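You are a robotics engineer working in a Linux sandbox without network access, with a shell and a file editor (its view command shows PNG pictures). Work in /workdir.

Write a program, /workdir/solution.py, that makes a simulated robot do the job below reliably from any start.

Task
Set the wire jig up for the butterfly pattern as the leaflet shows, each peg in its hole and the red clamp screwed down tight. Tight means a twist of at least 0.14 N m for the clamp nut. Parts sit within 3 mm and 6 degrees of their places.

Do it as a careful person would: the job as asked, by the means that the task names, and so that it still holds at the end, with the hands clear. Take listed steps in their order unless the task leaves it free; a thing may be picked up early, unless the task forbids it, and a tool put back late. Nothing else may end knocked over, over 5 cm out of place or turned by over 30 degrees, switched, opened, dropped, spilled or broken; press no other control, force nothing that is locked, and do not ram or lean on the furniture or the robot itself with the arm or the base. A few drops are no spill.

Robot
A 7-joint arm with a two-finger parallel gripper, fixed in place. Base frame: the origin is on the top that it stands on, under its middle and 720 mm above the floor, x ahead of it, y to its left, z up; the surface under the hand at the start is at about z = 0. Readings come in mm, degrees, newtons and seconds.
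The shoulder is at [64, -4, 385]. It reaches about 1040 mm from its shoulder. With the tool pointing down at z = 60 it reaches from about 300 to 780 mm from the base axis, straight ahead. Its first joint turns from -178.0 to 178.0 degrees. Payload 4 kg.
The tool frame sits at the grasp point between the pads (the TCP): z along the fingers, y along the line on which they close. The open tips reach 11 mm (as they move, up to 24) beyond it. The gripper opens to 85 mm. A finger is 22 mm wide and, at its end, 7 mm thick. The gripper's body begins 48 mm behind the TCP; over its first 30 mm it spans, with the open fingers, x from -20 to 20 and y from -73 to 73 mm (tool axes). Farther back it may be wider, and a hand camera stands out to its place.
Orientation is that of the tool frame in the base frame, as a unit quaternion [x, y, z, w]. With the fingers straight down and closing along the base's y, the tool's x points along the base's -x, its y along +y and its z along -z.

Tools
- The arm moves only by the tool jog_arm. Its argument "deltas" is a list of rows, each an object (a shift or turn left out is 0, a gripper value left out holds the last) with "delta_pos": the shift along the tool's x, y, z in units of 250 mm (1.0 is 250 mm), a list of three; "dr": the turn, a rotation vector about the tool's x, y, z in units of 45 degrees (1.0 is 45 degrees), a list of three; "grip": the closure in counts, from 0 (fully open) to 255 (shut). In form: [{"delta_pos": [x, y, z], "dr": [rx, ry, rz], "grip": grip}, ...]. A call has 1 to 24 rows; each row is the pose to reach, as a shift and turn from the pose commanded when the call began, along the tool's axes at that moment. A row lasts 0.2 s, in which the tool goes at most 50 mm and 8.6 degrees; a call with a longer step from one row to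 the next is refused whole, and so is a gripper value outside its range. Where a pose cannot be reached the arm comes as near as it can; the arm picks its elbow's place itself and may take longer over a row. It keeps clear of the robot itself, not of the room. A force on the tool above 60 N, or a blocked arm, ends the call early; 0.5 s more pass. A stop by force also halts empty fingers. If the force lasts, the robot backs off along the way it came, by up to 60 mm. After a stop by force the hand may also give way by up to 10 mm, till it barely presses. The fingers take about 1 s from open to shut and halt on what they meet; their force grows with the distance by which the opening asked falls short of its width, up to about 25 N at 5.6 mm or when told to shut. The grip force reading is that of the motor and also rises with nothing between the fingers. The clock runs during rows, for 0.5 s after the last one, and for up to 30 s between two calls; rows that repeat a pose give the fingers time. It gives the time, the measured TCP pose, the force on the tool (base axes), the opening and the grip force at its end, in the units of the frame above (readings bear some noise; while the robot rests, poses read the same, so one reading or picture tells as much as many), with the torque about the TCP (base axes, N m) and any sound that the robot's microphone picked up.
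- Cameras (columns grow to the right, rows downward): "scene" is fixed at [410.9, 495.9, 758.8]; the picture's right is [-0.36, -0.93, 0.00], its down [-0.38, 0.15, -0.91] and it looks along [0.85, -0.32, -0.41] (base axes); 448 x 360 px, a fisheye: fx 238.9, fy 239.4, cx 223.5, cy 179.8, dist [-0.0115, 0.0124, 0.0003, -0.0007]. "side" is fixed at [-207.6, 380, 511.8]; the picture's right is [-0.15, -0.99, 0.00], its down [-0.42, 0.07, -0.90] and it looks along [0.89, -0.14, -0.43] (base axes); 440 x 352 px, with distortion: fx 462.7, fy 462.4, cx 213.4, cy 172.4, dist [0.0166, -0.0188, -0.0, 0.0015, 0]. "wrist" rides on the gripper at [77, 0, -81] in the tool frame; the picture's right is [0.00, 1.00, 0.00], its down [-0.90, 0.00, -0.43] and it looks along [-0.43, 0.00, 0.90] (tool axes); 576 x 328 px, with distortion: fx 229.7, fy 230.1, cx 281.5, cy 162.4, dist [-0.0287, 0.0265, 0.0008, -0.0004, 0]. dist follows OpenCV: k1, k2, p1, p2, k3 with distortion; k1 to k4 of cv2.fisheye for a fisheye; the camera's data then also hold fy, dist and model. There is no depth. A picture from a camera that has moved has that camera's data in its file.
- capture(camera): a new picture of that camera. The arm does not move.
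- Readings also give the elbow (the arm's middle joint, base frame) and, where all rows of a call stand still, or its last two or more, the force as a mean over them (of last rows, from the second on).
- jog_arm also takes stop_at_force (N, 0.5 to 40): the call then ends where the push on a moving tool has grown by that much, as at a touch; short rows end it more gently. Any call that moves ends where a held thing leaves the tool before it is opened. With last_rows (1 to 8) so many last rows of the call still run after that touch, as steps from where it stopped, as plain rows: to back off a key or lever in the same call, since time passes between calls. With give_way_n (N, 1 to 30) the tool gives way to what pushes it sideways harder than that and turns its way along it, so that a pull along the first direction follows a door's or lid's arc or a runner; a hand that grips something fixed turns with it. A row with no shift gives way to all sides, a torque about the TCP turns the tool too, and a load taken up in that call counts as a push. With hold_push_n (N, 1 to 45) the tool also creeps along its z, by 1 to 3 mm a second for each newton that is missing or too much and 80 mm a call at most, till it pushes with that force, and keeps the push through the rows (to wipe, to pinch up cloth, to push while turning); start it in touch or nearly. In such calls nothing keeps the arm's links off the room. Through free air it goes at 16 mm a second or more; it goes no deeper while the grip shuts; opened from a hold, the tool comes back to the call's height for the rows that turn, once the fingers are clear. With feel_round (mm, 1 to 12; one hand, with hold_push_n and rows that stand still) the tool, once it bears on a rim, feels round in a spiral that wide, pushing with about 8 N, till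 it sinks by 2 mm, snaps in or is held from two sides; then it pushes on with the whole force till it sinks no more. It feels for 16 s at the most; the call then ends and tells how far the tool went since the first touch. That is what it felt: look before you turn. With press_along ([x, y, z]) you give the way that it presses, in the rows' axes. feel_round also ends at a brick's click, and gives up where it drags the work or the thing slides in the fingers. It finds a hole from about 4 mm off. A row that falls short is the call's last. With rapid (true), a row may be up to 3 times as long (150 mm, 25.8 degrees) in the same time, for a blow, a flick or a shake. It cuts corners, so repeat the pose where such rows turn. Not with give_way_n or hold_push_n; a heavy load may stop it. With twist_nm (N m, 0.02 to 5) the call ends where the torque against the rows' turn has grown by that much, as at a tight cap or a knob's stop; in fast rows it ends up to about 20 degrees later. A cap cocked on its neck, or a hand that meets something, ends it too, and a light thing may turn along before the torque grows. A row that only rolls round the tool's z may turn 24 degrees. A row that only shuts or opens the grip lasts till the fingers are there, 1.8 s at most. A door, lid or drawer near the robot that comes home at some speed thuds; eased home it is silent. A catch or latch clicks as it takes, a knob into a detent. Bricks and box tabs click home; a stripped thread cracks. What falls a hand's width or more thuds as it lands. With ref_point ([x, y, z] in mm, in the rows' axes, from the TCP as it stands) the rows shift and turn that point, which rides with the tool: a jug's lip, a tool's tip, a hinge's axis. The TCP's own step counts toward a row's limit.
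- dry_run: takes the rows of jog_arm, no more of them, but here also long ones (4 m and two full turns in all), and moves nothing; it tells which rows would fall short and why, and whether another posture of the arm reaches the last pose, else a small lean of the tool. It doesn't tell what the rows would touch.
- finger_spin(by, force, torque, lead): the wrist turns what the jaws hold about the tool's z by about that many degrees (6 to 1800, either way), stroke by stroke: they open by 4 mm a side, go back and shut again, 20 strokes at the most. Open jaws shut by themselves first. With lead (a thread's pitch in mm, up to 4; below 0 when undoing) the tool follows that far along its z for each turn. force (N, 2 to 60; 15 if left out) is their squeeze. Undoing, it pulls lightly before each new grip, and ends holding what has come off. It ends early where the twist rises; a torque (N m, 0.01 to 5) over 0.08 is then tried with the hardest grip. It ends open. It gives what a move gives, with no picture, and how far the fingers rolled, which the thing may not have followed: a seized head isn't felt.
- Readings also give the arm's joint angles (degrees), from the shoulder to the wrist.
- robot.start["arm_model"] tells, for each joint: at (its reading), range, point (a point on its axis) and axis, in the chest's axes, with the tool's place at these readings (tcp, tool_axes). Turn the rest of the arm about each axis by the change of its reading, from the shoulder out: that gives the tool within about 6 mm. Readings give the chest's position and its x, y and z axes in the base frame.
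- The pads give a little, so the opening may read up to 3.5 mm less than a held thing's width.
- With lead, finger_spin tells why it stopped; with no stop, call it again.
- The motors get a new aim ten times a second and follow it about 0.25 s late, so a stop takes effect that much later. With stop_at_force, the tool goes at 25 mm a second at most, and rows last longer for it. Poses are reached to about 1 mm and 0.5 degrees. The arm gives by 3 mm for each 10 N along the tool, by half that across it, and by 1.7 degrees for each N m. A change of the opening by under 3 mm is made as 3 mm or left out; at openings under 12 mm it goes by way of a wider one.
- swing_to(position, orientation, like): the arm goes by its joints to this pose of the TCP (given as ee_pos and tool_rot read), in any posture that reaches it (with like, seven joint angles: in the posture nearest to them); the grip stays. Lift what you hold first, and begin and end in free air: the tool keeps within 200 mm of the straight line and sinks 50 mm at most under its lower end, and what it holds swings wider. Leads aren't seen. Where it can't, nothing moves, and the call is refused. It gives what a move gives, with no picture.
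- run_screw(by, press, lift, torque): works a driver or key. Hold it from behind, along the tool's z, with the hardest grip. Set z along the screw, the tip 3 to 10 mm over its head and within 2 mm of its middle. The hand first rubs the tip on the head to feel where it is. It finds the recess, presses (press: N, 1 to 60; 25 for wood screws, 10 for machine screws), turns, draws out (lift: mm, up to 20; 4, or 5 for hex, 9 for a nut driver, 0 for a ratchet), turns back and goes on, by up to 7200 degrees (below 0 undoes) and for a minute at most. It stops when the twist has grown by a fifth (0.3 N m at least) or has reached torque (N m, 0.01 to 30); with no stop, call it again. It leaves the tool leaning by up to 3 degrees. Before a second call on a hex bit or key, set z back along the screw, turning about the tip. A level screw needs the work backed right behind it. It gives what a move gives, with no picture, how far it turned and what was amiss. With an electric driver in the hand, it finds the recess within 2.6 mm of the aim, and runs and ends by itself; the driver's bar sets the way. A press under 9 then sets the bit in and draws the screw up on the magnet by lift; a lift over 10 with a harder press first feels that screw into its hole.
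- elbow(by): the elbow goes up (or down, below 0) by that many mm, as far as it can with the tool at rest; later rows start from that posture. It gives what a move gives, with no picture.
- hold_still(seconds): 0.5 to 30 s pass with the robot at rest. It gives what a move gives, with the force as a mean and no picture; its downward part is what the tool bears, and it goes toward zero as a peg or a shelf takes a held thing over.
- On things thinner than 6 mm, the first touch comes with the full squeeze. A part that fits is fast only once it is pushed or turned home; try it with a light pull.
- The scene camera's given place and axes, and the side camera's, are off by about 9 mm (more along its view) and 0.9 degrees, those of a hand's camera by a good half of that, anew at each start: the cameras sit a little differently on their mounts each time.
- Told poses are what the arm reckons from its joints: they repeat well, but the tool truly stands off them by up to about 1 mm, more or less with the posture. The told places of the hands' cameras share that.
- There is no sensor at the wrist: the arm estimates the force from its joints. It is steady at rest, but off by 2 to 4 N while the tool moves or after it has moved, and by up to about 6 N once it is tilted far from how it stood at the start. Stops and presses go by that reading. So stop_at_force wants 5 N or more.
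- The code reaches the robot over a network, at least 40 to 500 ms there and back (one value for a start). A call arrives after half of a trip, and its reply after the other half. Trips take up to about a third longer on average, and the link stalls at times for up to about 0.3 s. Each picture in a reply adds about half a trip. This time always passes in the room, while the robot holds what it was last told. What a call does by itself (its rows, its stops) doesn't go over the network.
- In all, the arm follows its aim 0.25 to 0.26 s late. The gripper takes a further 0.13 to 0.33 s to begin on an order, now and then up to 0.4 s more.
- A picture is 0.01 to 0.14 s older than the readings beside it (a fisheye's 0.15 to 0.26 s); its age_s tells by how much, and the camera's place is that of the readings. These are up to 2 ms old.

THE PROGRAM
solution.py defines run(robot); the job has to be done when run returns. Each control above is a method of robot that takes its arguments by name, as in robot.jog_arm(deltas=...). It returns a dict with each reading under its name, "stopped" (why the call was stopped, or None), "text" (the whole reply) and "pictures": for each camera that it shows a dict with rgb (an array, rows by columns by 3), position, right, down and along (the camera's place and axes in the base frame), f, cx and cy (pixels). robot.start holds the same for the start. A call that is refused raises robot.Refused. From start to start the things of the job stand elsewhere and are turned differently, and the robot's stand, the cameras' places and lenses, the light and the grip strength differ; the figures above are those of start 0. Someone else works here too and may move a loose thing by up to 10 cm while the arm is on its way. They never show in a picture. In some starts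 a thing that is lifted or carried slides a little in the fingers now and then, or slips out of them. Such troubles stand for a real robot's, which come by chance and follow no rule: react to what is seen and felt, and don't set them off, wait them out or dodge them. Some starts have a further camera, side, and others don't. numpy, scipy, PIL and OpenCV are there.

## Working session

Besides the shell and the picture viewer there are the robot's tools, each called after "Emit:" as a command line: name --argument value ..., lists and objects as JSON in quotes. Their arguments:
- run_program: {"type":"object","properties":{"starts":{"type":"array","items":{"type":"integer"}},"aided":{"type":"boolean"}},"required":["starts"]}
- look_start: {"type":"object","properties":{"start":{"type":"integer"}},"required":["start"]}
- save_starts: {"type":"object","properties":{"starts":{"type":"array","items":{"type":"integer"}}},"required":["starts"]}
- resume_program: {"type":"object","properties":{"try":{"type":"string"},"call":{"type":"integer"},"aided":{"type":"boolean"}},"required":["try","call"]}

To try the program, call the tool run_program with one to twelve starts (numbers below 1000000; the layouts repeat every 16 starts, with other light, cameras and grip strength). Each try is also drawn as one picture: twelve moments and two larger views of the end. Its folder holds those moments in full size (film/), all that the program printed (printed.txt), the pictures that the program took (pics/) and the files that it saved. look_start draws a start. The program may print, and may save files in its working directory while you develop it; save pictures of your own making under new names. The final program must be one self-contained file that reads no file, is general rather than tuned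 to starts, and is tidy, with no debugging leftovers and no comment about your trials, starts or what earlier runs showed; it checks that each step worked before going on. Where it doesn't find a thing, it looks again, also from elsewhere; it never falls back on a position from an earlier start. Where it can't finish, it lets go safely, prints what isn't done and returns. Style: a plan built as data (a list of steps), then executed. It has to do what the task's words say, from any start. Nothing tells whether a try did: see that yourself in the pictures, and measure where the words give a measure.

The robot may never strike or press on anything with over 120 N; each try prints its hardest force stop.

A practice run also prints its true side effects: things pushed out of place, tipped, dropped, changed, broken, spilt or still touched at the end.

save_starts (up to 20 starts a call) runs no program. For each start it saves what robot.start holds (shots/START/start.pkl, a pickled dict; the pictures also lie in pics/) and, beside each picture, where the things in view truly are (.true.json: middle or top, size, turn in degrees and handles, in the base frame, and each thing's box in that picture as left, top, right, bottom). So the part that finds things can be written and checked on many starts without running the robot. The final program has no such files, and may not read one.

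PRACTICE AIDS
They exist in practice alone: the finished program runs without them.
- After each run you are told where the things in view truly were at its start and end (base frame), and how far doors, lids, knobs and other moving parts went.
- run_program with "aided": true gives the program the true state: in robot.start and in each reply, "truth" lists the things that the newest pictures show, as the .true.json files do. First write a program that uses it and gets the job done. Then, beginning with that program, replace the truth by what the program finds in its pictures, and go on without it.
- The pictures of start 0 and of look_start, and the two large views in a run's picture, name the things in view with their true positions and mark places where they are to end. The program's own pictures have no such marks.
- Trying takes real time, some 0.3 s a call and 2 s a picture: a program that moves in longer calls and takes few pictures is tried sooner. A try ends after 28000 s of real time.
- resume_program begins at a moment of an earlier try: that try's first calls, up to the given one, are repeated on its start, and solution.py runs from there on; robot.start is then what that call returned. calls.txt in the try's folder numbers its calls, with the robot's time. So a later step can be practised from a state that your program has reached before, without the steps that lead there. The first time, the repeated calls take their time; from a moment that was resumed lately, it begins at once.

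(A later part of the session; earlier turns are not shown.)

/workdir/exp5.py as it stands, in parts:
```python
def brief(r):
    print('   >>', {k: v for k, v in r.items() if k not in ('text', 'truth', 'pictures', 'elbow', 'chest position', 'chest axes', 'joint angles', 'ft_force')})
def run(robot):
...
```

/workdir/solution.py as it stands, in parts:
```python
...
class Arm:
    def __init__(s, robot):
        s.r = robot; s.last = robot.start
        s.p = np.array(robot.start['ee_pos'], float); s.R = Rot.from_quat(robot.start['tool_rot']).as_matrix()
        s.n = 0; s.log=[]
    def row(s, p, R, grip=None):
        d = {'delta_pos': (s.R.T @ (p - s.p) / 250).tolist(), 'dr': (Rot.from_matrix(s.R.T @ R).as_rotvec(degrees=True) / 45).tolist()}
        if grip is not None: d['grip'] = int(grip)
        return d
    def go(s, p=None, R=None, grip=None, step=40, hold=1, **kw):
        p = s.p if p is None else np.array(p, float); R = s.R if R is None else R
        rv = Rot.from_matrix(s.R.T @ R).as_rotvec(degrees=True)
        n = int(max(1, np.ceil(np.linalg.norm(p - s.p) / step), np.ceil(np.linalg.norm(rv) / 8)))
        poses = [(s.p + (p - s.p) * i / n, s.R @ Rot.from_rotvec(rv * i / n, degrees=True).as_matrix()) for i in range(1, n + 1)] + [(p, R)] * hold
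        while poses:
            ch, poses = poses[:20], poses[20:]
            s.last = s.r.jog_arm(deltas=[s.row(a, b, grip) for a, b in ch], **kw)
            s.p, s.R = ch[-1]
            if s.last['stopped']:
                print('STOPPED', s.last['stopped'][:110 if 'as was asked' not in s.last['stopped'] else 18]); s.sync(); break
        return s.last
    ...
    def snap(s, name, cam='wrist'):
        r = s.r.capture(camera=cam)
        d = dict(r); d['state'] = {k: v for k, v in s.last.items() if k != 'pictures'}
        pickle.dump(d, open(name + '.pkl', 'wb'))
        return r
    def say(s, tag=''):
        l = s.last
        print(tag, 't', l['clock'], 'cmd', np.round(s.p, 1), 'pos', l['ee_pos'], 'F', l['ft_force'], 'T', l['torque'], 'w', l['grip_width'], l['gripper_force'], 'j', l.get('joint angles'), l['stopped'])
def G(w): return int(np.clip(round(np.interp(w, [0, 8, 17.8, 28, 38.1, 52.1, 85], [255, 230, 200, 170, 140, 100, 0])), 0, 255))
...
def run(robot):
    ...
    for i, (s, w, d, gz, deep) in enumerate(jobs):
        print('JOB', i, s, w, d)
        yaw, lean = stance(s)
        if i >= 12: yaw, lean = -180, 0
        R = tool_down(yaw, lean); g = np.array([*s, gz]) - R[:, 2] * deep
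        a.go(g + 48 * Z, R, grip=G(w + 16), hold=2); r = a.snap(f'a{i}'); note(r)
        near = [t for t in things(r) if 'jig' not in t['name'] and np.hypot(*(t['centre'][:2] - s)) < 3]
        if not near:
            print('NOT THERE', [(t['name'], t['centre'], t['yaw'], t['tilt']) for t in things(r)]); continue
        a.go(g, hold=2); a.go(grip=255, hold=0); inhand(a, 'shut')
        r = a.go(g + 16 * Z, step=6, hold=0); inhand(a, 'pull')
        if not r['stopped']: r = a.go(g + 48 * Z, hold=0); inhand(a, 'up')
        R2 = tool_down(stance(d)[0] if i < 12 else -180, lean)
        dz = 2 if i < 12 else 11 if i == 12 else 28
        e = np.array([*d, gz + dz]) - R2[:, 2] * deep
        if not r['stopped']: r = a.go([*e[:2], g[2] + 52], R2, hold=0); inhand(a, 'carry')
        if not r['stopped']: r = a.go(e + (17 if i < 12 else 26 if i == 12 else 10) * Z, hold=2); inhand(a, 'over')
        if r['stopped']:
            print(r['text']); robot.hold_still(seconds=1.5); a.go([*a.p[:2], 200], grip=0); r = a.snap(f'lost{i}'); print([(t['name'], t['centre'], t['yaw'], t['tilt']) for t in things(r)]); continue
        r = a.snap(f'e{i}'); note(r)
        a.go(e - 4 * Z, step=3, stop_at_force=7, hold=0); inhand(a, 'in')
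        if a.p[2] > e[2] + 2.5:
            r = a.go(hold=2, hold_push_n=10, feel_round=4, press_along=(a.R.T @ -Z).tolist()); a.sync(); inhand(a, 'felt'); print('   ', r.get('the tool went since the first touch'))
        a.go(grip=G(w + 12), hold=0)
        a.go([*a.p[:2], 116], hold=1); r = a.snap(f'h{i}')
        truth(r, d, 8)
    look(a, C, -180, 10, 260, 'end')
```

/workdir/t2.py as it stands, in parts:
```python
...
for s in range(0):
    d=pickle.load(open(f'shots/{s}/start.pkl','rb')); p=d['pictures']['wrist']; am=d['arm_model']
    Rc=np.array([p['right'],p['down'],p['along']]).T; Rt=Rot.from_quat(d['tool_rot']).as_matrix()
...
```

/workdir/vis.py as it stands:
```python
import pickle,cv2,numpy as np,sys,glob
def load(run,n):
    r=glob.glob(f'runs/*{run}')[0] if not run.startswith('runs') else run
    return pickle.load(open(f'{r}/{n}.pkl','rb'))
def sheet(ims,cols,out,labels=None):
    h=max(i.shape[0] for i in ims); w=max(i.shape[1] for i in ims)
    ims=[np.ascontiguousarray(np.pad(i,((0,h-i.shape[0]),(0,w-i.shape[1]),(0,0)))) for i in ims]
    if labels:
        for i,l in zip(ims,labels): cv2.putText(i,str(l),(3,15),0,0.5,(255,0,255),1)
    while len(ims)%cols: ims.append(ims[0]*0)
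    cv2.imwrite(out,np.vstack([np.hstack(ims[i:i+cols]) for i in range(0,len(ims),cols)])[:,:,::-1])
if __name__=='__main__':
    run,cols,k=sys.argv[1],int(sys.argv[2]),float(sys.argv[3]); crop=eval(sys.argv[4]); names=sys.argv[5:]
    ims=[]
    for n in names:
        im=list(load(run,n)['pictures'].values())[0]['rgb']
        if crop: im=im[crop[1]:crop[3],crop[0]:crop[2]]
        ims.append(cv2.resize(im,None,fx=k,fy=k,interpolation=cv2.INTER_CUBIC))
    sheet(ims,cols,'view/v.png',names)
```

View /workdir/runs/009_start2/film/06_156s.png

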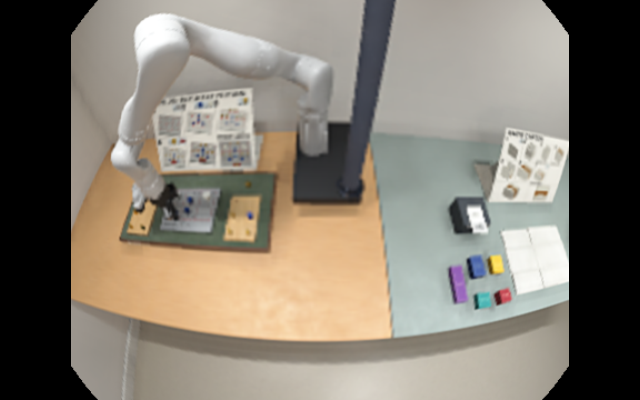

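```bash
mkdir -p /workdir/src; cd /workdir; cat > src/m0.py <<'E'
import cv2
import numpy as np
from scipy.spatial.transform import Rotation

UP = np.array([0.0, 0.0, 1.0])

def unit(v):
    v = np.asarray(v, float)
    return v / np.linalg.norm(v, axis=-1, keepdims=True)

def turn(vector):
    return Rotation.from_rotvec(vector, degrees=True).as_matrix()

def turn_of(matrix):
    return Rotation.from_matrix(matrix).as_rotvec(degrees=True)

def heading(v):
    return np.degrees(np.arctan2(v[1], v[0]))

def level(angle):
    return np.array([np.cos(np.radians(angle)), np.sin(np.radians(angle)), 0.0])

def wrapped(angle):
    return (angle + 180) % 360 - 180

def angle_between(a, b):
    return np.degrees(np.arccos(np.clip(unit(a) @ unit(b), -1, 1)))

def hand_axes(facing, lean=0.0):
    return turn(facing * UP) @ np.diag([1.0, -1.0, -1.0]) @ turn([0, lean, 0])

def grip_counts(opening):
    return int(round(np.interp(opening, [0, 8, 17.8, 28, 38.1, 52.1, 85], [255, 230, 200, 170, 140, 100, 0])))

class Arm:
    def __init__(self, robot):
        self.robot = robot
        model = robot.start['arm_model']
        joints = np.array(model['point']) + robot.start['chest position']
        self.shoulder = np.array([*joints[0, :2], joints[1, 2]])
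        self.upper = np.linalg.norm(joints[3] - joints[1])
        self.fore = np.linalg.norm(joints[5] - joints[3])
        self.hand = np.linalg.norm(np.subtract(model['tcp'], model['point'][5]))
        self.mounts = []
        self.adopt(robot.start)

    def adopt(self, reading):
        self.reading = reading
        self.p = np.array(reading['ee_pos'], float)
        self.R = Rotation.from_quat(reading['tool_rot']).as_matrix()

    def bearing(self, p):
        return heading(p - self.shoulder)

    def posture(self, p, R):
        reach = p - self.hand * R[:, 2] - self.shoulder
        span = np.linalg.norm(reach)
        side = unit(np.cross(reach, UP))
        corner = np.clip((self.fore ** 2 + span ** 2 - self.upper ** 2) / (2 * self.fore * span), -1, 1)
        forearm = turn(-side * np.degrees(np.arccos(corner))) @ reach / span
        frame = np.column_stack([np.cross(forearm, side), -side, forearm])
        swing, bend, roll = Rotation.from_matrix(frame.T @ R @ turn(180 * UP)).as_euler('ZYZ', degrees=True)
        return span, swing, bend, roll

    def at_ease(self, p, R):
        span, swing, bend, roll = self.posture(p, R)
        return 290 < span < self.upper + self.fore - 20 and abs(swing) < 115 and 22 < bend < 100 and abs(roll) < 140

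    def stance(self, p, R):
        axis = np.cross(-UP, R[:, 2])
        lean = axis / max(np.linalg.norm(axis), 1e-9) * angle_between(-UP, R[:, 2])
        return np.r_[p, lean, wrapped(heading(turn(-lean) @ R[:, 0]) - self.bearing(p))]

    def path(self, p, R, step):
        a, b = self.stance(self.p, self.R), self.stance(p, R)
        roll = self.reading['joint angles'][6]
        if abs(roll) > 120:
            a[6] = roll + wrapped(a[6] - roll)
        spin = abs(b[6] - a[6] + self.bearing(p) - self.bearing(self.p)) + np.linalg.norm(b[3:6] - a[3:6])
        count = int(max(1, np.ceil(np.linalg.norm(p - self.p) / step), np.ceil(spin / 7)))
        while True:
            poses = [(s[:3], turn(s[3:6]) @ hand_axes(s[6] + self.bearing(s[:3]))) for s in np.linspace(a, b, count + 1)]
            if all(np.linalg.norm(turn_of(u[1].T @ v[1])) < 8 for u, v in zip(poses, poses[1:])):
                return poses[1:]
            count += 1

    def move(self, p=None, R=None, opening=None, step=40, settle=0, **options):
        p = self.p if p is None else np.array(p, float)
        R = self.R if R is None else R
        poses = self.path(p, R, step) + [(p, R)] * settle
        for first in range(0, len(poses), 20):
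            chunk = poses[first:first + 20]
            rows = [{'delta_pos': (self.R.T @ (q - self.p) / 250).tolist(), 'dr': (turn_of(self.R.T @ Q) / 45).tolist()} for q, Q in chunk]
            if opening is not None:
                rows = [dict(row, grip=grip_counts(opening)) for row in rows]
            self.reading = self.robot.jog_arm(deltas=rows, **options)
            self.p, self.R = chunk[-1]
            if self.reading['stopped'] or 'hold_push_n' in options:
                self.adopt(self.reading)
                break
        return self.reading['stopped']

    def picture(self):
        self.shot = self.robot.capture(camera='wrist')
        picture = self.shot['pictures']['wrist']
        axes = np.column_stack([picture['right'], picture['down'], picture['along']])
        R = Rotation.from_quat(self.reading['tool_rot']).as_matrix()
        self.mounts.append((R.T @ (picture['position'] - self.reading['ee_pos']), R.T @ axes))
        place = np.mean([m[0] for m in self.mounts], axis=0)
        mount = Rotation.from_matrix([m[1] for m in self.mounts]).mean().as_matrix()
        self.R = Rotation.from_matrix(axes @ mount.T).as_matrix()
        self.p = picture['position'] - self.R @ place
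        return picture
E
cat > exp7.py <<'E'
import pickle
def things(r): return r.get('truth', [])
def brief(t): return (t['name'], t['centre'], t['yaw'], t['tilt'])
def run(robot):
    a = Arm(robot); rng = np.random.default_rng(int(abs(sum(robot.start['ee_pos'])) * 10))
    known = {}
    def snap(name):
        p0 = a.p.copy(); a.picture(); d = dict(a.shot); d['state'] = {k: v for k, v in a.reading.items() if k != 'pictures'}; d['tool'] = (a.p, a.R)
        pickle.dump(d, open(name + '.pkl', 'wb'))
        for t in things(a.shot):
            if 'peg' not in t['name']:
                k = known.get(t['name'])
                if k and np.linalg.norm(np.subtract(k['centre'], t['centre'])) > 6 and ('jig' in t['name'] or 'leaf' in t['name']): print('MOVED', name, brief(k), brief(t))
                known[t['name']] = t
        return a.shot
    def go(p=None, R=None, **kw):
        s = a.move(p, R, **kw); l = a.reading
        e = np.linalg.norm(np.array(l['ee_pos']) - a.p)
        if s and 'as was asked' not in s and 'sank' not in s: print('   STOP', l['clock'], s[:90])
        if e > 2.2: print('   SHORT', round(e, 1), a.p.round(), l['joint angles'])
        return s
    def look(at, facing, lean, dist, name):
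        R = hand_axes(facing, lean)
        cam = np.array(at, float) - dist * (R @ np.array([-0.43, 0, 0.9]) - 0.15 * R @ np.array([-0.9, 0, -0.43]))
        p = cam - R @ np.array([77, 0, -82])
        if not a.at_ease(p, R): print('   uneasy', name, np.round(a.posture(p, R)))
        go(p, R, settle=2); return snap(name)
    def held(tag):
        l = a.reading; T = [t for t in things(l) if 'jig' not in t['name']]
        if not T: return ''
        t = min(T, key=lambda t: np.linalg.norm(np.array(t['centre']) - a.p - a.R @ [0, 0, 24]))
        return f" {tag} {np.round(a.R.T @ (np.array(t['centre']) - a.p)).astype(int)} t{t['tilt']}"
    go([*a.p[:2], 390], settle=1); go([450, 200, 390], hand_axes(0), settle=1)
    j0 = a.reading['joint angles']; t0 = a.reading['clock']
    try:
        a.adopt(robot.elbow(by=300))
    except robot.Refused as e: print('elbow refused', e)
    print('elbow', j0, a.reading['joint angles'], a.reading['clock'] - t0, a.reading['stopped'], np.round(a.posture(a.p, a.R)))
    go([450, 200, 390], hand_axes(0, 10), settle=2); r = snap('s0')
    nut = [t for t in things(r) if 'nut' in t['name']]; pl = [t for t in things(r) if 'plate' in t['name']]
    C = np.array([pl[0]['centre'][0], pl[0]['centre'][1] - 14, 40.0])
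    b = a.bearing(C)
    for i, (f, t, d) in enumerate([(0, 10, 260), (85, 0, 200), (0, -15, 200), (-85, 0, 200)]):
        look(C, f, t, d, f'c{i}')
    look(C + [200, 0, 0], 0, 20, 260, 'far'); look(C + [-200, 0, 0], 0, -10, 260, 'near')
    F = lambda sx, sy: np.array([C[0] + sx, C[1] + sy])
    pegs = [((171,-19),28,(60,-30)), ((-229,-19),28,(-60,-30)), ((229,-19),18,(40,50)), ((-171,-19),18,(0,-10)), ((171,39),18,(0,30)), ((-229,39),18,(-40,50)),
            ((229,39),12,(40,10)), ((-171,39),12,(-20,-50)), ((171,97),12,(20,-50)), ((-229,97),12,(-40,10)), ((229,97),12,(80,10)), ((-171,97),12,(-80,10))]
    jobs = [(F(*s), w, F(*d), 49.5, 18) for s, w, d in pegs] + [(F(200,-91), 18.1, F(0,81), 35.5, 19.5), (F(-200,-91), 22, F(0,81), 35.5, 19.5)]
    def around(P, name):
        for k, f in enumerate([0, 70, -70]):
            for lean in (0, -10, 10, -20, 20, 30, -30):
                R = hand_axes(f + a.bearing(P), lean); p = P - 200 * (R @ np.array([-0.43, 0, 0.9]) - 0.15 * R @ np.array([-0.9, 0, -0.43])) - R @ np.array([77, 0, -82])
                if a.at_ease(p, R) and p[1] > C[1] - 110: r = look(P, f + a.bearing(P), lean, 200, f'{name}_{k}'); break
        return a.shot
    for i, (s, w, d, gz, deep) in enumerate(jobs):
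        f1, f2 = a.bearing(np.r_[s, 0]), a.bearing(np.r_[d, 0])
        if i == 12: f1 = f2 = 0
        dz = 2 if i < 12 else 11 if i == 12 else 28
        for lean in sorted(range(-24, 26, 2), key=abs):
            R, R2 = hand_axes(f1, lean), hand_axes(f2, lean)
            g = np.array([*s, gz]) - R[:, 2] * deep; e = np.array([*d, gz + dz]) - R2[:, 2] * deep
            if a.at_ease(g, R) and a.at_ease(e, R2): break
        else:
            lean = 18 if s[0] > 500 else -22; R, R2 = hand_axes(f1, lean), hand_axes(f2, lean)
            g = np.array([*s, gz]) - R[:, 2] * deep; e = np.array([*d, gz + dz]) - R2[:, 2] * deep
            print('   no easy lean', np.round(a.posture(g, R)), np.round(a.posture(e, R2)))
        go(g + 48 * UP, R, opening=w + 16, settle=2); r = snap(f'a{i}')
        near = [t for t in things(r) if 'jig' not in t['name'] and np.hypot(*(t['centre'][:2] - s)) < 3]
        if not near:
            print('NOT THERE', i, s, [brief(t) for t in things(r)]); continue
        go(g, R, settle=1); go(opening=0); msg = held('shut'); j = a.reading['joint angles']
        st = go(g + 16 * UP, step=8); msg += held('pull')
        if not st: st = go(g + 50 * UP); msg += held('up')
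        if not st: st = go([*e[:2], g[2] + 52 + (10 if i == 13 else 0)], R2, settle=2); msg += held('carry')
        if not st: snap(f'e{i}'); st = go(e + (17 if i < 12 else 26 if i == 12 else 10) * UP, R2); msg += held('over')
        if not st: st = go(e - 4 * UP, R2, step=4, stop_at_force=7); st = st if st and 'left the tool' in st else None
        if st:
            print('LOST', i, msg, a.p.round()); robot.hold_still(seconds=1.5); P = np.array([*a.p[:2], 40]); go([*a.p[:2], 170], opening=85); r = around(P, f'lost{i}')
            print('   ', [brief(t) for t in things(r) if t['tilt'] > 3 or 'peg' not in t['name']]); continue
        if a.p[2] > e[2] + 5 or (i == 13 and a.p[2] > e[2] + 2.5):
            go(settle=2, hold_push_n=10, feel_round=4, press_along=(a.R.T @ -UP).tolist()); msg += ' felt'
        print(i, 'lean', lean, f"t{a.reading['clock']:.0f}", msg, 'dz', round(a.p[2] - e[2], 1), 'j', np.round(j[2:]).astype(int))
        go(opening=w + 12); go([*a.p[:2], 125], settle=2)
        if i in (1, 5, 11, 12, 13): snap(f'h{i}')
    look(C, 0, 10, 260, 'end')
    for k, i in enumerate([rng.integers(0, 2), rng.integers(2, 6), rng.integers(6, 12)]):
        s, w, d, gz, deep = jobs[i]; R = hand_axes(a.bearing(np.r_[d, 0]), -10); g = np.array([*d, gz + 2]) - R[:, 2] * deep
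        go(g + 50 * UP, R, opening=w + 12); go(g, settle=1); go(opening=0); go(g + 50 * UP)
        P = np.array([*F(rng.uniform(-180, 170), rng.uniform(-50, 90)), g[2] + 50])
        go(P, hand_axes(a.bearing(P), -10)); go(opening=w + 14); robot.hold_still(seconds=2); go(P + 40 * UP, opening=85)
        r = around(np.array([*P[:2], 40]), f'drop{k}')
        print('DROP', w, (P - C).round(), [(t['name'], np.subtract(t['centre'], [*C[:2], 0]).tolist(), t['yaw'], t['tilt']) for t in things(r) if t['tilt'] > 3 and 'peg' in t['name']])
        go([*a.p[:2], max(a.p[2], 150)])
E
cat src/m0.py exp7.py > solution.py; python3 - <<'E'
import pickle,sys
sys.path.insert(0,'src')
from m0 import *
class Rb: pass
for s in (0,10,14,4):
    r=Rb(); r.start=pickle.load(open(f'shots/{s}/start.pkl','rb')); a=Arm(r)
    print(a.shoulder,a.upper,a.fore,a.hand,np.round(a.posture(a.p,a.R)),r.start['joint angles'],a.stance(a.p,a.R).round(), len(a.path(np.array([450,200,390.]),hand_axes(0),40)))
for r_ in (215,260,300,350,400,500,600,700,740,788):
    print(r_,[l for l in range(-30,31,2) if a.at_ease(np.array([60+r_,0,49.5])-18*hand_axes(0,l)[:,2],hand_axes(0,l))])
E
```

```text
[ 6.000e+01 -1.000e-01  3.847e+02] 420.78879500290884 314.4240607841582 309.50163165967314 [ 563.    0.   69. -128.] [46.3, 30.5, -8.4, 80.9, 4.5, 68.7, 124.8] [373. 396. 326.   0.  -0.   0. 128.] 26
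[5.990e+01 1.000e-01 3.848e+02] 420.8092798406423 314.4233292871253 309.50006462034867 [ 489.    0.   66. -117.] [59.5, 16.1, -4.2, 97.9, 1.3, 66.0, 115.9] [243. 359. 352.   0.  -0.   0. 117.] 26
[5.990e+01 1.000e-01 3.848e+02] 420.76115552650526 314.45688098688504 309.5000161550884 [ 547.    0.   65. -140.] [33.9, 30.9, -10.2, 84.8, 5.8, 64.8, 134.8] [438. 322. 304.   0.  -0.   0. 140.] 26
[6.010e+01 1.000e-01 3.847e+02] 420.81293943984184 314.42399717578814 309.5004038769578 [ 489.    0.   64. -151.] [0.5, 22.7, -39.2, 96.9, 15.4, 65.9, 136.1] [422. 199. 338.   0.  -0.   0. 151.] 26
215 [-30, -28, -26, -24, -22, -20]
260 [-30, -28, -26, -24, -22, -20, -18, -16]
300 [-30, -28, -26, -24, -22, -20, -18, -16, -14, -12]
350 [-30, -28, -26, -24, -22, -20, -18, -16, -14, -12, -10, -8]
400 [-30, -28, -26, -24, -22, -20, -18, -16, -14, -12, -10, -8, -6, -4]
500 [-30, -28, -26, -24, -22, -20, -18, -16, -14, -12, -10, -8, -6, -4, -2, 0, 2, 4]
600 [-20, -18, -16, -14, -12, -10, -8, -6, -4, -2, 0, 2, 4, 6, 8, 10, 12]
700 [-2, 0, 2, 4, 6, 8, 10, 12, 14, 16, 18, 20]
740 [6, 8, 10, 12, 14, 16, 18, 20, 22, 24]
788 [14, 16, 18, 20, 22, 24, 26, 28]
```

Emit:
run_program --starts '[19,23,24,26]' --aided true

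```text
start 19: the program ran to its end; ended at 420 s after 241 calls; force stops 0; side effects: none; picture: runs/010_start19/film.png
truly, at the start (base frame, mm): large peg middle [655.0, 240.0, 42.0], turned -180.0 degrees; large peg middle [255.0, 240.0, 42.0], turned -180.0 degrees; medium peg middle [713.0, 240.0, 42.0], turned -180.0 degrees; medium peg middle [313.0, 240.0, 42.0], turned -180.0 degrees; medium peg middle [655.0, 298.0, 42.0], turned -180.0 degrees; medium peg middle [255.0, 298.0, 42.0], turned -180.0 degrees; small peg middle [713.0, 298.0, 42.0], turned 180.0 degrees; small peg middle [313.0, 298.0, 42.0], turned 180.0 degrees; small peg middle [655.0, 356.0, 42.0], turned 180.0 degrees; small peg middle [255.0, 356.0, 42.0], turned 180.0 degrees; small peg middle [713.0, 356.0, 42.0], turned 180.0 degrees; small peg middle [313.0, 356.0, 42.0], turned 180.0 degrees; wire clamp middle [684.0, 168.0, 34.0], turned 180.0 degrees; clamp nut middle [284.0, 168.0, 34.0], turned 180.0 degrees; wire jig plate middle [484.0, 273.0, 43.0], turned 180.0 degrees; wire jig project board middle [484.0, 253.0, 19.0], turned 180.0 degrees
truly, at the end (base frame, mm): large peg middle [561.0, 324.0, 54.0], turned -161.0 degrees; large peg middle [424.0, 229.0, 44.0], turned 162.0 degrees; medium peg middle [524.0, 309.0, 44.0], turned -161.0 degrees; medium peg middle [351.0, 246.0, 33.0], turned 90.0 degrees; medium peg middle [484.0, 289.0, 44.0], turned -170.0 degrees; medium peg middle [444.0, 309.0, 44.0], turned 162.0 degrees; small peg middle [524.0, 269.0, 44.0], turned -173.0 degrees; small peg middle [464.0, 209.0, 44.0], turned 158.0 degrees; small peg middle [504.0, 209.0, 44.0], turned 174.0 degrees; small peg middle [444.0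, 269.0, 44.0], turned 154.0 degrees; small peg middle [503.0, 286.0, 46.0], turned -62.0 degrees; small peg middle [404.0, 269.0, 44.0], turned 163.0 degrees; wire clamp middle [484.0, 339.0, 45.0], turned 180.0 degrees; clamp nut middle [484.0, 340.0, 62.0], turned -177.0 degrees; wire jig plate middle [484.0, 273.0, 43.0], turned 180.0 degrees; wire jig project board middle [484.0, 253.0, 19.0], turned 180.0 degrees
elbow [52.0, 20.2, 35.9, 87.9, -12.4, 75.7, -14.9] [35.7, 18.5, 12.4, 87.2, -4.3, 74.6, -22.8] 2.0 None [539.   0.  74.  27.]
0 lean 0 t58  shut [ 0  0 26] t0 pull [ 0  0 26] t0 up [ 0  0 26] t0 carry [ 0  0 26] t0 over [ 1  0 24] t0 dz 0.4 j [-3 59  3 55 -1]
1 lean -10 t77  shut [ 1  0 25] t0 pull [ 1  0 25] t0 up [ 1  0 26] t0 carry [ 1  0 26] t0 over [ 1  0 25] t0 dz -0.1 j [ -6 122  11  22 -10]
2 lean 0 t99  shut [ 0  1 26] t0 pull [ 1  1 24] t0 up [ 1  1 26] t0 carry [ 0  1 26] t0 over [-1 -1 26] t1 dz 0.6 j [-2 38  2 68 -1]
3 lean -8 t118  shut [ 1  0 25] t0 pull [ 2 -1 25] t0 up [ 2 -1 25] t0 carry [ 2 -1 26] t0 over [ 3  1 25] t1 dz -0.1 j [ -5 117   9  25  -8]
4 lean 0 t138  shut [ 0  1 26] t0 pull [ 0  1 26] t0 up [ 0  1 26] t0 carry [-1  1 26] t0 over [ 0  0 24] t0 dz -0.5 j [-3 50  3 60 -1]
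5 lean -6 t157  shut [ 1  0 25] t0 pull [ 1  0 25] t0 up [ 1  0 25] t0 carry [ 1  0 24] t0 over [ 1  0 27] t0 dz 0.9 j [ -6 118  12  22 -11]
6 lean 2 t178  shut [ 0  0 25] t0 pull [ 1  0 26] t0 up [ 0  0 25] t0 carry [ 0  0 24] t0 over [ 1  1 25] t0 dz -0.1 j [-3 31  2 70 -1]
7 lean -4 t198  shut [ 1  0 25] t0 pull [ 1 -1 25] t0 up [ 1  0 25] t0 carry [ 1  0 25] t0 over [ 1  0 26] t0 dz 0.2 j [ -6 113  10  24  -9]
8 lean 0 t218  shut [ 0  0 26] t1 pull [ 0  0 26] t1 up [ 0  0 26] t0 carry [ 0  1 26] t0 over [ 0  0 26] t0 dz -0.1 j [-4 39  4 67 -1]
9 lean -2 t238  shut [ 0  0 25] t0 pull [ 1  1 25] t0 up [ 1  1 25] t0 carry [ 1  1 25] t0 over [ 0  0 25] t0 dz -0.1 j [ -6 113  13  23 -12]
10 lean 6 t258  shut [-1  0 25] t0 pull [-1  1 24] t0 up [-1  1 27] t0 carry [-1  1 25] t0 over [ 0  1 25] t0 dz 0.1 j [-3 31  4 65 -1]
11 lean 0 t278  shut [ 0  0 26] t0 pull [ 0  0 24] t0 up [ 0  0 24] t0 carry [ 1 -1 26] t0 over [ 0  1 26] t0 dz -0.1 j [ -6 109  11  24 -10]
12 lean 0 t299  shut [ 0  1 21] t0 pull [ 1  1 21] t0 up [ 0  1 22] t0 carry [ 0  1 21] t0 over [ 1  1 21] t0 dz 0.1 j [  3  58  -3  54 -13]
13 lean -14 t320  shut [ 0  0 21] t0 pull [ 0  0 20] t0 up [ 1  1 21] t0 carry [ 0  0 20] t0 over [ 1  1 20] t0 dz -0.7 j [ -4 124   8  22  -8]
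DROP 28 [88. 41. 79.] [('large peg', [77.0, 65.0, 54.0], -161.0, 90)]
DROP 18 [-148.  -10.   79.] [('large peg', [77.0, 65.0, 54.0], -161.0, 90), ('medium peg', [-133.0, -13.0, 33.0], 89.0, 90)]
DROP 12 [13. 36. 79.] [('large peg', [77.0, 65.0, 54.0], -161.0, 90), ('medium peg', [-133.0, -13.0, 33.0], 90.0, 90), ('small peg', [19.0, 27.0, 46.0], -62.0, 90)]

start 23: the program ran to its end; ended at 455 s after 254 calls; force stops 0; side effects: none; picture: runs/010_start23/film.png
truly, at the start (base frame, mm): large peg middle [705.0, 90.0, 42.0], turned -180.0 degrees; large peg middle [305.0, 90.0, 42.0], turned -180.0 degrees; medium peg middle [763.0, 90.0, 42.0], turned -180.0 degrees; medium peg middle [363.0, 90.0, 42.0], turned -180.0 degrees; medium peg middle [705.0, 148.0, 42.0], turned -180.0 degrees; medium peg middle [305.0, 148.0, 42.0], turned -180.0 degrees; small peg middle [763.0, 148.0, 42.0], turned 180.0 degrees; small peg middle [363.0, 148.0, 42.0], turned 180.0 degrees; small peg middle [705.0, 206.0, 42.0], turned 180.0 degrees; small peg middle [305.0, 206.0, 42.0], turned 180.0 degrees; small peg middle [763.0, 206.0, 42.0], turned 180.0 degrees; small peg middle [363.0, 206.0, 42.0], turned 180.0 degrees; wire clamp middle [734.0, 18.0, 34.0], turned 180.0 degrees; clamp nut middle [334.0, 18.0, 34.0], turned 180.0 degrees; wire jig plate middle [534.0, 123.0, 43.0], turned 180.0 degrees; wire jig project board middle [534.0, 103.0, 19.0], turned 180.0 degrees
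truly, at the end (base frame, mm): large peg middle [592.0, 77.0, 44.0], turned -178.0 degrees; large peg middle [593.0, 114.0, 54.0], turned -174.0 degrees; medium peg middle [581.0, 152.0, 49.0], turned 89.0 degrees; medium peg middle [532.0, 98.0, 44.0], turned 175.0 degrees; medium peg middle [533.0, 138.0, 44.0], turned -177.0 degrees; medium peg middle [493.0, 159.0, 44.0], turned 169.0 degrees; small peg middle [572.0, 117.0, 44.0], turned -171.0 degrees; small peg middle [505.0, 140.0, 46.0], turned 96.0 degrees; small peg middle [552.0, 58.0, 44.0], turned 169.0 degrees; small peg middle [493.0, 119.0, 44.0], turned 146.0 degrees; small peg middle [613.0, 117.0, 44.0], turned 175.0 degrees; small peg middle [452.0, 119.0, 44.0], turned 162.0 degrees; wire clamp middle [534.0, 189.0, 45.0], turned 179.0 degrees; clamp nut middle [534.0, 189.0, 62.0], turned -163.0 degrees; wire jig plate middle [533.0, 122.0, 43.0], turned 179.0 degrees; wire jig project board middle [534.0, 103.0, 19.0], turned 180.0 degrees
3, 124.8, 20.3, 33.9, -20.8]
1 lean -16 t89  shut [ 2  0 25] t0 pull [ 2  0 25] t0 up [ 3  0 24] t0 carry [ 3  0 25] t0 over [ 2  0 24] t0 felt dz -0.4 j [-14 124  23  27 -23]
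2 lean 0 t110  shut [ 0  1 25] t1 pull [ 0  1 25] t1 up [-1  1 27] t1 carry [-1  1 26] t1 over [ 0  0 26] t1 felt dz -0.1 j [-12  31  13  72  -4]
3 lean -10 t133  shut [ 1  0 25] t0 pull [ 2  0 24] t0 up [ 1  0 25] t0 carry [ 1  0 25] t0 over [ 2  0 25] t0 felt dz -0.0 j [-10 121  18  24 -18]
4 lean 0 t153  shut [ 0  1 26] t0 pull [ 1  1 26] t0 up [ 1  1 24] t0 carry [ 0  1 26] t0 over [ 0  0 26] t0 felt dz 0.4 j [-12  52  13  60  -6]
5 lean -14 t174  shut [ 2  0 25] t0 pull [ 2 -1 24] t0 up [ 2 -1 24] t0 carry [ 2  0 25] t0 over [ 3  0 25] t0 felt dz -0.4 j [-12 122  19  26 -18]
6 lean 2 t209  shut [ 0  1 25] t1 pull [ 1  0 25] t1 up [-2  1 27] t1 carry [ 1  0 26] t1 over [ 0  1 24] t1 felt dz -1.0 j [-10  31  10  70  -3]
   SHORT 11.8 [571. 117. 125.] [5.1, 47.7, -10.8, 93.6, 12.8, 37.7, -8.8]
   SHORT 10.2 [365. 149. 115.] [17.2, 40.2, -11.5, 118.5, 14.7, 32.4, -14.0]
7 lean -8 t229  shut [ 1  0 25] t0 pull [ 1 -1 25] t0 up [ 1  0 24] t0 carry [ 1  0 25] t0 over [ 1  0 25] t0 felt dz -0.9 j [ -9 119  16  24 -15]
8 lean 0 t251  shut [ 0  1 26] t0 pull [ 1  0 26] t0 up [ 0  0 28] t0 carry [ 0  0 25] t0 over [ 0  1 25] t0 felt dz -0.2 j [-10  46  11  63  -5]
9 lean -10 t276  shut [ 1  0 25] t0 pull [ 1  0 25] t0 up [ 2  1 24] t0 carry [ 1  0 25] t0 over [ 1  0 26] t0 felt dz 4.8 j [-11 120  19  25 -18]
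10 lean 4 t295  shut [-1  1 25] t1 pull [-1  1 24] t1 up [-2  1 26] t1 carry [-1  0 25] t1 over [-1  1 25] t1 felt dz 0.0 j [-9 30 10 68 -3]
11 lean -6 t316  shut [ 1  0 25] t0 pull [ 2  1 25] t0 up [ 1  0 25] t0 carry [ 2  0 25] t0 over [ 1  0 25] t0 felt dz -0.5 j [ -9 115  16  25 -15]
12 lean 0 t351  shut [ 0  0 21] t0 pull [ 0  1 21] t0 up [-1  0 22] t0 carry [ 0  1 21] t0 over [ 1  0 21] t1 felt dz -0.8 j [-5 47  5 61 -4]
   SHORT 12.6 [532. 188. 125.] [19.1, 46.4, -2.7, 95.5, 3.1, 37.9, -24.0]
13 lean -16 t368  shut [ 0  1 21] t0 pull [ 0  1 21] t0 up [ 0  1 21] t0 carry [ 1  2 21] t1 over [ 0  0 20] t0 dz -0.8 j [ -4 122   7  25  -7]
DROP 28 [ 72. -11.  79.] [('large peg', [59.0, 6.0, 54.0], -176.0, 90)]
DROP 18 [45. 16. 79.] [('large peg', [59.0, 5.0, 54.0], -174.0, 90), ('medium peg', [47.0, 43.0, 49.0], 89.0, 90)]
DROP 12 [-13.  55.  79.] [('large peg', [59.0, 5.0, 54.0], -174.0, 90), ('medium peg', [47.0, 43.0, 49.0], 89.0, 90), ('small peg', [-29.0, 31.0, 46.0], 96.0, 90)]

start 24: the program ran to its end; ended at 327 s after 241 calls; force stops 0; side effects: none; picture: runs/010_start24/film.png
truly, at the start (base frame, mm): large peg middle [705.0, 140.0, 42.0], turned -180.0 degrees; large peg middle [305.0, 140.0, 42.0], turned -180.0 degrees; medium peg middle [763.0, 140.0, 42.0], turned -180.0 degrees; medium peg middle [363.0, 140.0, 42.0], turned -180.0 degrees; medium peg middle [705.0, 198.0, 42.0], turned -180.0 degrees; medium peg middle [305.0, 198.0, 42.0], turned -180.0 degrees; small peg middle [763.0, 198.0, 42.0], turned 180.0 degrees; small peg middle [363.0, 198.0, 42.0], turned 180.0 degrees; small peg middle [705.0, 256.0, 42.0], turned 180.0 degrees; small peg middle [305.0, 256.0, 42.0], turned 180.0 degrees; small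 peg middle [763.0, 256.0, 42.0], turned 180.0 degrees; small peg middle [363.0, 256.0, 42.0], turned 180.0 degrees; wire clamp middle [734.0, 68.0, 34.0], turned 180.0 degrees; clamp nut middle [334.0, 68.0, 34.0], turned 180.0 degrees; wire jig leaflet middle [534.0, -122.0, 133.0], turned 180.0 degrees; wire jig plate middle [534.0, 173.0, 43.0], turned 180.0 degrees
truly, at the end (base frame, mm): large peg middle [691.0, 240.0, 54.0], turned -166.0 degrees; large peg middle [474.0, 129.0, 44.0], turned 168.0 degrees; medium peg middle [574.0, 209.0, 44.0], turned -168.0 degrees; medium peg middle [534.0, 149.0, 44.0], turned 172.0 degrees; medium peg middle [537.0, 176.0, 49.0], turned -124.0 degrees; medium peg middle [494.0, 209.0, 44.0], turned 167.0 degrees; small peg middle [574.0, 169.0, 44.0], turned -177.0 degrees; small peg middle [514.0, 109.0, 44.0], turned 160.0 degrees; small peg middle [554.0, 109.0, 44.0], turned 171.0 degrees; small peg middle [494.0, 169.0, 44.0], turned 155.0 degrees; small peg middle [484.0, 230.0, 46.0], turned 108.0 degrees; small peg middle [454.0, 169.0, 44.0], turned 163.0 degrees; wire clamp middle [534.0, 240.0, 45.0], turned -180.0 degrees; clamp nut middle [534.0, 240.0, 62.0], turned -167.0 degrees; wire jig plate middle [534.0, 173.0, 43.0], turned 180.0 degrees; wire jig project board middle [534.0, 153.0, 19.0], turned 180.0 degrees
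elbow [15.6, 19.9, -16.0, 86.0, 5.5, 75.0, -32.4] [15.6, 19.9, -16.0, 86.0, 5.5, 75.0, -32.3] 0.8999999999999995 None [541.   0.  75.  27.]
0 lean 0 t45  shut [ 0  0 26] t0 pull [ 0 -1 26] t0 up [ 1 -1 24] t0 carry [ 0  0 24] t0 over [ 1  0 25] t0 dz -0.1 j [-17  53  19  60  -9]
1 lean -14 t60  shut [ 1  0 25] t0 pull [ 1  0 25] t0 up [ 2 -1 25] t0 carry [ 1  0 26] t1 over [ 1  0 26] t0 dz 0.0 j [-15 123  24  27 -24]
2 lean 2 t76  shut [ 0 -1 26] t2 pull [ 0 -1 26] t2 up [-1  0 25] t2 carry [ 0  0 25] t2 over [-1  1 25] t1 dz 0.3 j [-14  32  14  69  -4]
3 lean -8 t91  shut [ 1  0 25] t0 pull [ 1 -1 24] t0 up [ 1 -1 25] t0 carry [ 2 -1 26] t0 over [ 1  0 25] t0 dz 0.3 j [-11 119  21  24 -20]
4 lean 0 t106  shut [ 0  0 26] t0 pull [-1 -1 24] t0 up [-1  0 26] t0 carry [-1  0 26] t0 over [-1  0 24] t0 dz 0.1 j [-14  47  14  62  -6]
5 lean -10 t121  shut [ 1  0 25] t0 pull [ 1  0 25] t0 up [ 1  1 25] t0 carry [ 1  0 25] t0 over [ 1  0 25] t0 dz -0.3 j [-13 121  22  24 -21]
6 lean 4 t137  shut [-1  0 25] t0 pull [-1 -1 25] t0 up [-2  0 26] t0 carry [-1  0 25] t0 over [-1  0 25] t0 dz -0.2 j [-12  31  12  67  -4]
7 lean -6 t152  shut [ 0  1 26] t0 pull [ 2  1 25] t0 up [ 1  0 25] t0 carry [ 0  1 24] t0 over [ 2 -1 25] t0 dz -0.5 j [-10 117  19  24 -18]
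8 lean 0 t167  shut [ 0  0 26] t0 pull [ 0  0 24] t0 up [ 0  0 26] t0 carry [ 1  1 25] t0 over [-1  0 25] t0 dz 0.0 j [-12  38  13  68  -4]
9 lean -8 t182  shut [ 1  0 25] t0 pull [ 0 -1 26] t0 up [ 1  0 24] t0 carry [ 1 -1 25] t0 over [ 0  1 26] t0 dz 0.4 j [-13 116  21  27 -20]
10 lean 6 t198  shut [ 0 -1 25] t1 pull [ 0 -1 26] t1 up [ 0 -1 26] t1 carry [-1  0 25] t2 over [-1  0 25] t2 dz -0.2 j [-11  28  11  67  -3]
11 lean -4 t214  shut [ 0  1 26] t0 pull [ 0  1 26] t0 up [ 1  0 25] t0 carry [ 1  0 25] t0 over [ 0  0 26] t0 dz -0.2 j [-11 112  19  26 -17]
12 lean 0 t230  shut [ 0 -1 21] t0 pull [ 0 -1 21] t0 up [-1  0 22] t0 carry [ 0  0 21] t0 over [-1  0 21] t0 dz -0.3 j [-6 46  7 62 -8]
13 lean -14 t246  shut [ 0  0 21] t0 pull [ 0  1 20] t0 up [ 0  1 20] t0 carry [ 1  0 22] t0 over [ 1  1 21] t1 dz -0.4 j [ -7 123  13  23 -13]
DROP 28 [160.  80.  79.] []
DROP 18 [-30.  46.  79.] [('medium peg', [3.0, 17.0, 49.0], -124.0, 90)]
DROP 12 [-72.  64.  79.] [('medium peg', [3.0, 17.0, 49.0], -124.0, 90), ('small peg', [-50.0, 71.0, 46.0], 108.0, 90)]

start 26: the program ran to its end; ended at 393 s after 251 calls; force stops 0; side effects: none; picture: runs/010_start26/film.png
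truly, at the start (base frame, mm): large peg middle [705.0, 140.0, 42.0], turned -180.0 degrees; large peg middle [305.0, 140.0, 42.0], turned -180.0 degrees; medium peg middle [763.0, 140.0, 42.0], turned -180.0 degrees; medium peg middle [363.0, 140.0, 42.0], turned -180.0 degrees; medium peg middle [705.0, 198.0, 42.0], turned -180.0 degrees; medium peg middle [305.0, 198.0, 42.0], turned -180.0 degrees; small peg middle [763.0, 198.0, 42.0], turned 180.0 degrees; small peg middle [363.0, 198.0, 42.0], turned 180.0 degrees; small peg middle [705.0, 256.0, 42.0], turned 180.0 degrees; small peg middle [305.0, 256.0, 42.0], turned 180.0 degrees; small peg middle [763.0, 256.0, 42.0], turned 180.0 degrees; small peg middle [363.0, 256.0, 42.0], turned 180.0 degrees; wire clamp middle [734.0, 68.0, 34.0], turned 180.0 degrees; clamp nut middle [334.0, 68.0, 34.0], turned 180.0 degrees
truly, at the end (base frame, mm): large peg middle [593.0, 126.0, 44.0], turned -179.0 degrees; large peg middle [410.0, 87.0, 38.0], turned 179.0 degrees; medium peg middle [574.0, 206.0, 44.0], turned -167.0 degrees; medium peg middle [533.0, 147.0, 44.0], turned 172.0 degrees; medium peg middle [643.0, 132.0, 33.0], turned 1.0 degrees; medium peg middle [494.0, 207.0, 44.0], turned 166.0 degrees; small peg middle [574.0, 166.0, 44.0], turned -176.0 degrees; small peg middle [513.0, 107.0, 44.0], turned 164.0 degrees; small peg middle [553.0, 106.0, 44.0], turned 170.0 degrees; small peg middle [493.0, 167.0, 44.0], turned 155.0 degrees; small peg middle [613.0, 166.0, 44.0], turned 176.0 degrees; small peg middle [571.0, 34.0, 30.0], turned 168.0 degrees; wire clamp middle [534.0, 238.0, 45.0], turned 180.0 degrees; clamp nut middle [534.0, 238.0, 62.0], turned -167.0 degrees; wire jig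 plate middle [534.0, 171.0, 43.0], turned 179.0 degrees; wire jig project board middle [534.0, 153.0, 19.0], turned 180.0 degrees
1 25] t2 up [-1  1 27] t1 carry [-1  1 26] t1 over [ 2  1 27] t1 felt dz 1.2 j [ 17  34 -18  69   6]
   SHORT 5.9 [572. 208. 125.] [29.1, 50.0, 12.6, 86.9, -14.3, 42.5, 12.2]
   SHORT 4.8 [365. 141. 115.] [32.0, 39.3, 10.4, 120.0, -12.5, 30.3, 12.5]
3 lean -8 t110  shut [ 1  1 25] t0 pull [ 1  0 24] t0 up [ 2  0 24] t0 carry [ 1  1 26] t0 over [ 2  0 24] t0 felt dz 0.4 j [  8 120 -14  23  14]
4 lean 0 t126  shut [ 0  1 25] t1 pull [ 1  1 24] t1 up [ 0  1 25] t1 carry [ 0  0 26] t1 over [ 1  1 26] t1 felt dz -0.3 j [ 12  48 -13  63   6]
5 lean -10 t140  shut [ 1  1 25] t0 pull [ 1  1 25] t0 up [ 1  1 25] t0 carry [ 2  1 25] t0 over [ 1  1 25] t0 dz 0.2 j [  5 121  -8  24   8]
6 lean 4 t172  shut [-1  1 25] t1 pull [ 0  1 25] t1 up [ 0  1 25] t1 carry [-1  1 25] t1 over [ 0  0 25] t1 felt dz -1.6 j [ 11  32 -12  68   4]
   SHORT 4.4 [572. 166. 125.] [23.5, 47.6, 9.2, 92.3, -11.1, 36.9, 9.5]
   SHORT 3.9 [365. 199. 115.] [36.5, 39.8, 5.3, 116.6, -6.9, 30.4, 7.4]
7 lean -6 t203  shut [ 1  0 25] t0 pull [ 1  0 25] t0 up [ 1  0 25] t0 carry [ 1  1 25] t0 over [ 0  1 26] t0 felt dz -0.0 j [  4 117  -8  23   7]
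   SHORT 8.1 [517. 108. 125.] [18.5, 46.9, 9.8, 93.9, -9.4, 46.4, 9.2]
   SHORT 9.1 [705. 256. 116.] [23.8, 70.1, 9.1, 39.1, -8.1, 70.4, 3.3]
8 lean 0 t223  shut [ 1  1 26] t1 pull [ 1  1 24] t1 up [ 1  1 26] t1 carry [ 1  0 24] t2 over [-1  1 24] t1 felt dz -0.5 j [ 8 38 -9 68  3]
9 lean -8 t243  shut [ 1  0 25] t0 pull [ 2  1 25] t0 up [ 2  1 24] t0 carry [ 2  1 26] t0 over [ 1  1 25] t0 felt dz -0.7 j [  1 116  -2  26   3]
10 lean 6 t263  shut [ 0  1 26] t1 pull [ 0  1 26] t1 up [-1  1 26] t1 carry [ 0  2 25] t1 over [-1  1 25] t1 felt dz -0.0 j [ 8 28 -8 68  2]
11 lean -4 t282  shut [ 1  1 25] t1 pull [ 1  1 25] t1 up [ 1  1 24] t1 carry [ 1  1 24] t1 over [ 0  1 26] t1 felt dz -0.9 j [  2 112  -3  24   3]
12 lean 0 t301  shut [ 0  1 21] t0 pull [ 0  1 21] t0 up [ 0  1 21] t0 carry [ 1  0 20] t0 over [-1  1 22] t0 felt dz 0.0 j [ 11  46 -12  63  -1]
13 lean -14 t315  shut [ 0  0 21] t1 pull [ 0  1 21] t1 up [ 1  1 21] t1 carry [ 1  1 21] t1 over [ 0  0 21] t1 dz 0.4 j [  4 123  -8  24   8]
DROP 28 [-120.  -47.   79.] [('large peg', [-124.0, -72.0, 38.0], 179.0, 90)]
DROP 18 [142.  -2.  79.] [('large peg', [-124.0, -72.0, 38.0], 179.0, 90), ('medium peg', [109.0, -27.0, 33.0], 1.0, 90)]
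DROP 12 [ 59. -49.  79.] [('large peg', [-124.0, -72.0, 38.0], 179.0, 90), ('medium peg', [109.0, -27.0, 33.0], 1.0, 90), ('small peg', [37.0, -125.0, 30.0], 168.0, 90)]
```

```bash
cd /workdir; head -5 runs/010_start23/printed.txt | cut -c1-200; grep -n "hold_push" runs/010_start23/calls.txt | cut -c1-330 | head -14; sed -n 108,122p runs/010_start23/calls.txt | cut -c1-260
```

```text
elbow [14.1, 20.0, -18.3, 86.2, 6.3, 74.7, -33.2] [14.1, 20.0, -18.3, 86.2, 6.3, 74.7, -33.1] 1.0 None [539.   0.  74.  27.]
   SHORT 2.3 [705.  90. 116.] [1.2, 64.7, -17.0, 55.0, 17.1, 62.5, -8.6]
0 lean 0 t66  shut [ 0  1 26] t0 pull [ 0  0 26] t0 up [-1  0 26] t0 carry [ 0 -1 26] t0 over [ 0  1 30] t0 felt dz 3.3 j [-16  55  18  59  -9]
   SHORT 5.4 [592.  78. 125.] [-0.8, 50.7, -15.8, 87.2, 17.7, 44.3, -12.8]
   SHORT 4.3 [310.  92. 115.] [6.7, 41.0, -18.3, 124.8, 20.3, 33.9, -20.8]
108 190.8 s jog_arm
109 208.8 s jog_arm
110 210.5 s jog_arm
111 212.1 s jog_arm
112 214.4 s jog_arm
113 214.6 s capture
114 216.1 s jog_arm
115 217.4 s jog_arm
116 218.6 s jog_arm
117 219.5 s jog_arm
118 221.7 s jog_arm
119 221.9 s capture
120 223.0 s jog_arm
121 224.6 s jog_arm
122 228.9 s jog_arm
```

```bash
cd /workdir; python3 - <<'E'
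from vis import *
ims=[];L=[]
for r,ns in (('010_start19',['s0','a1','drop2_0']),('010_start23',['near','a7','drop2_1']),('010_start24',['far','a10','drop2_0']),('010_start26',['c0','e1','drop0_0'])):
    for n in ns: ims.append(load(r,n)['pictures']['wrist']['rgb']); L.append(r[-2:]+n)
sheet(ims,3,'view/v.png',L)
E
```

```text
(no output)
```

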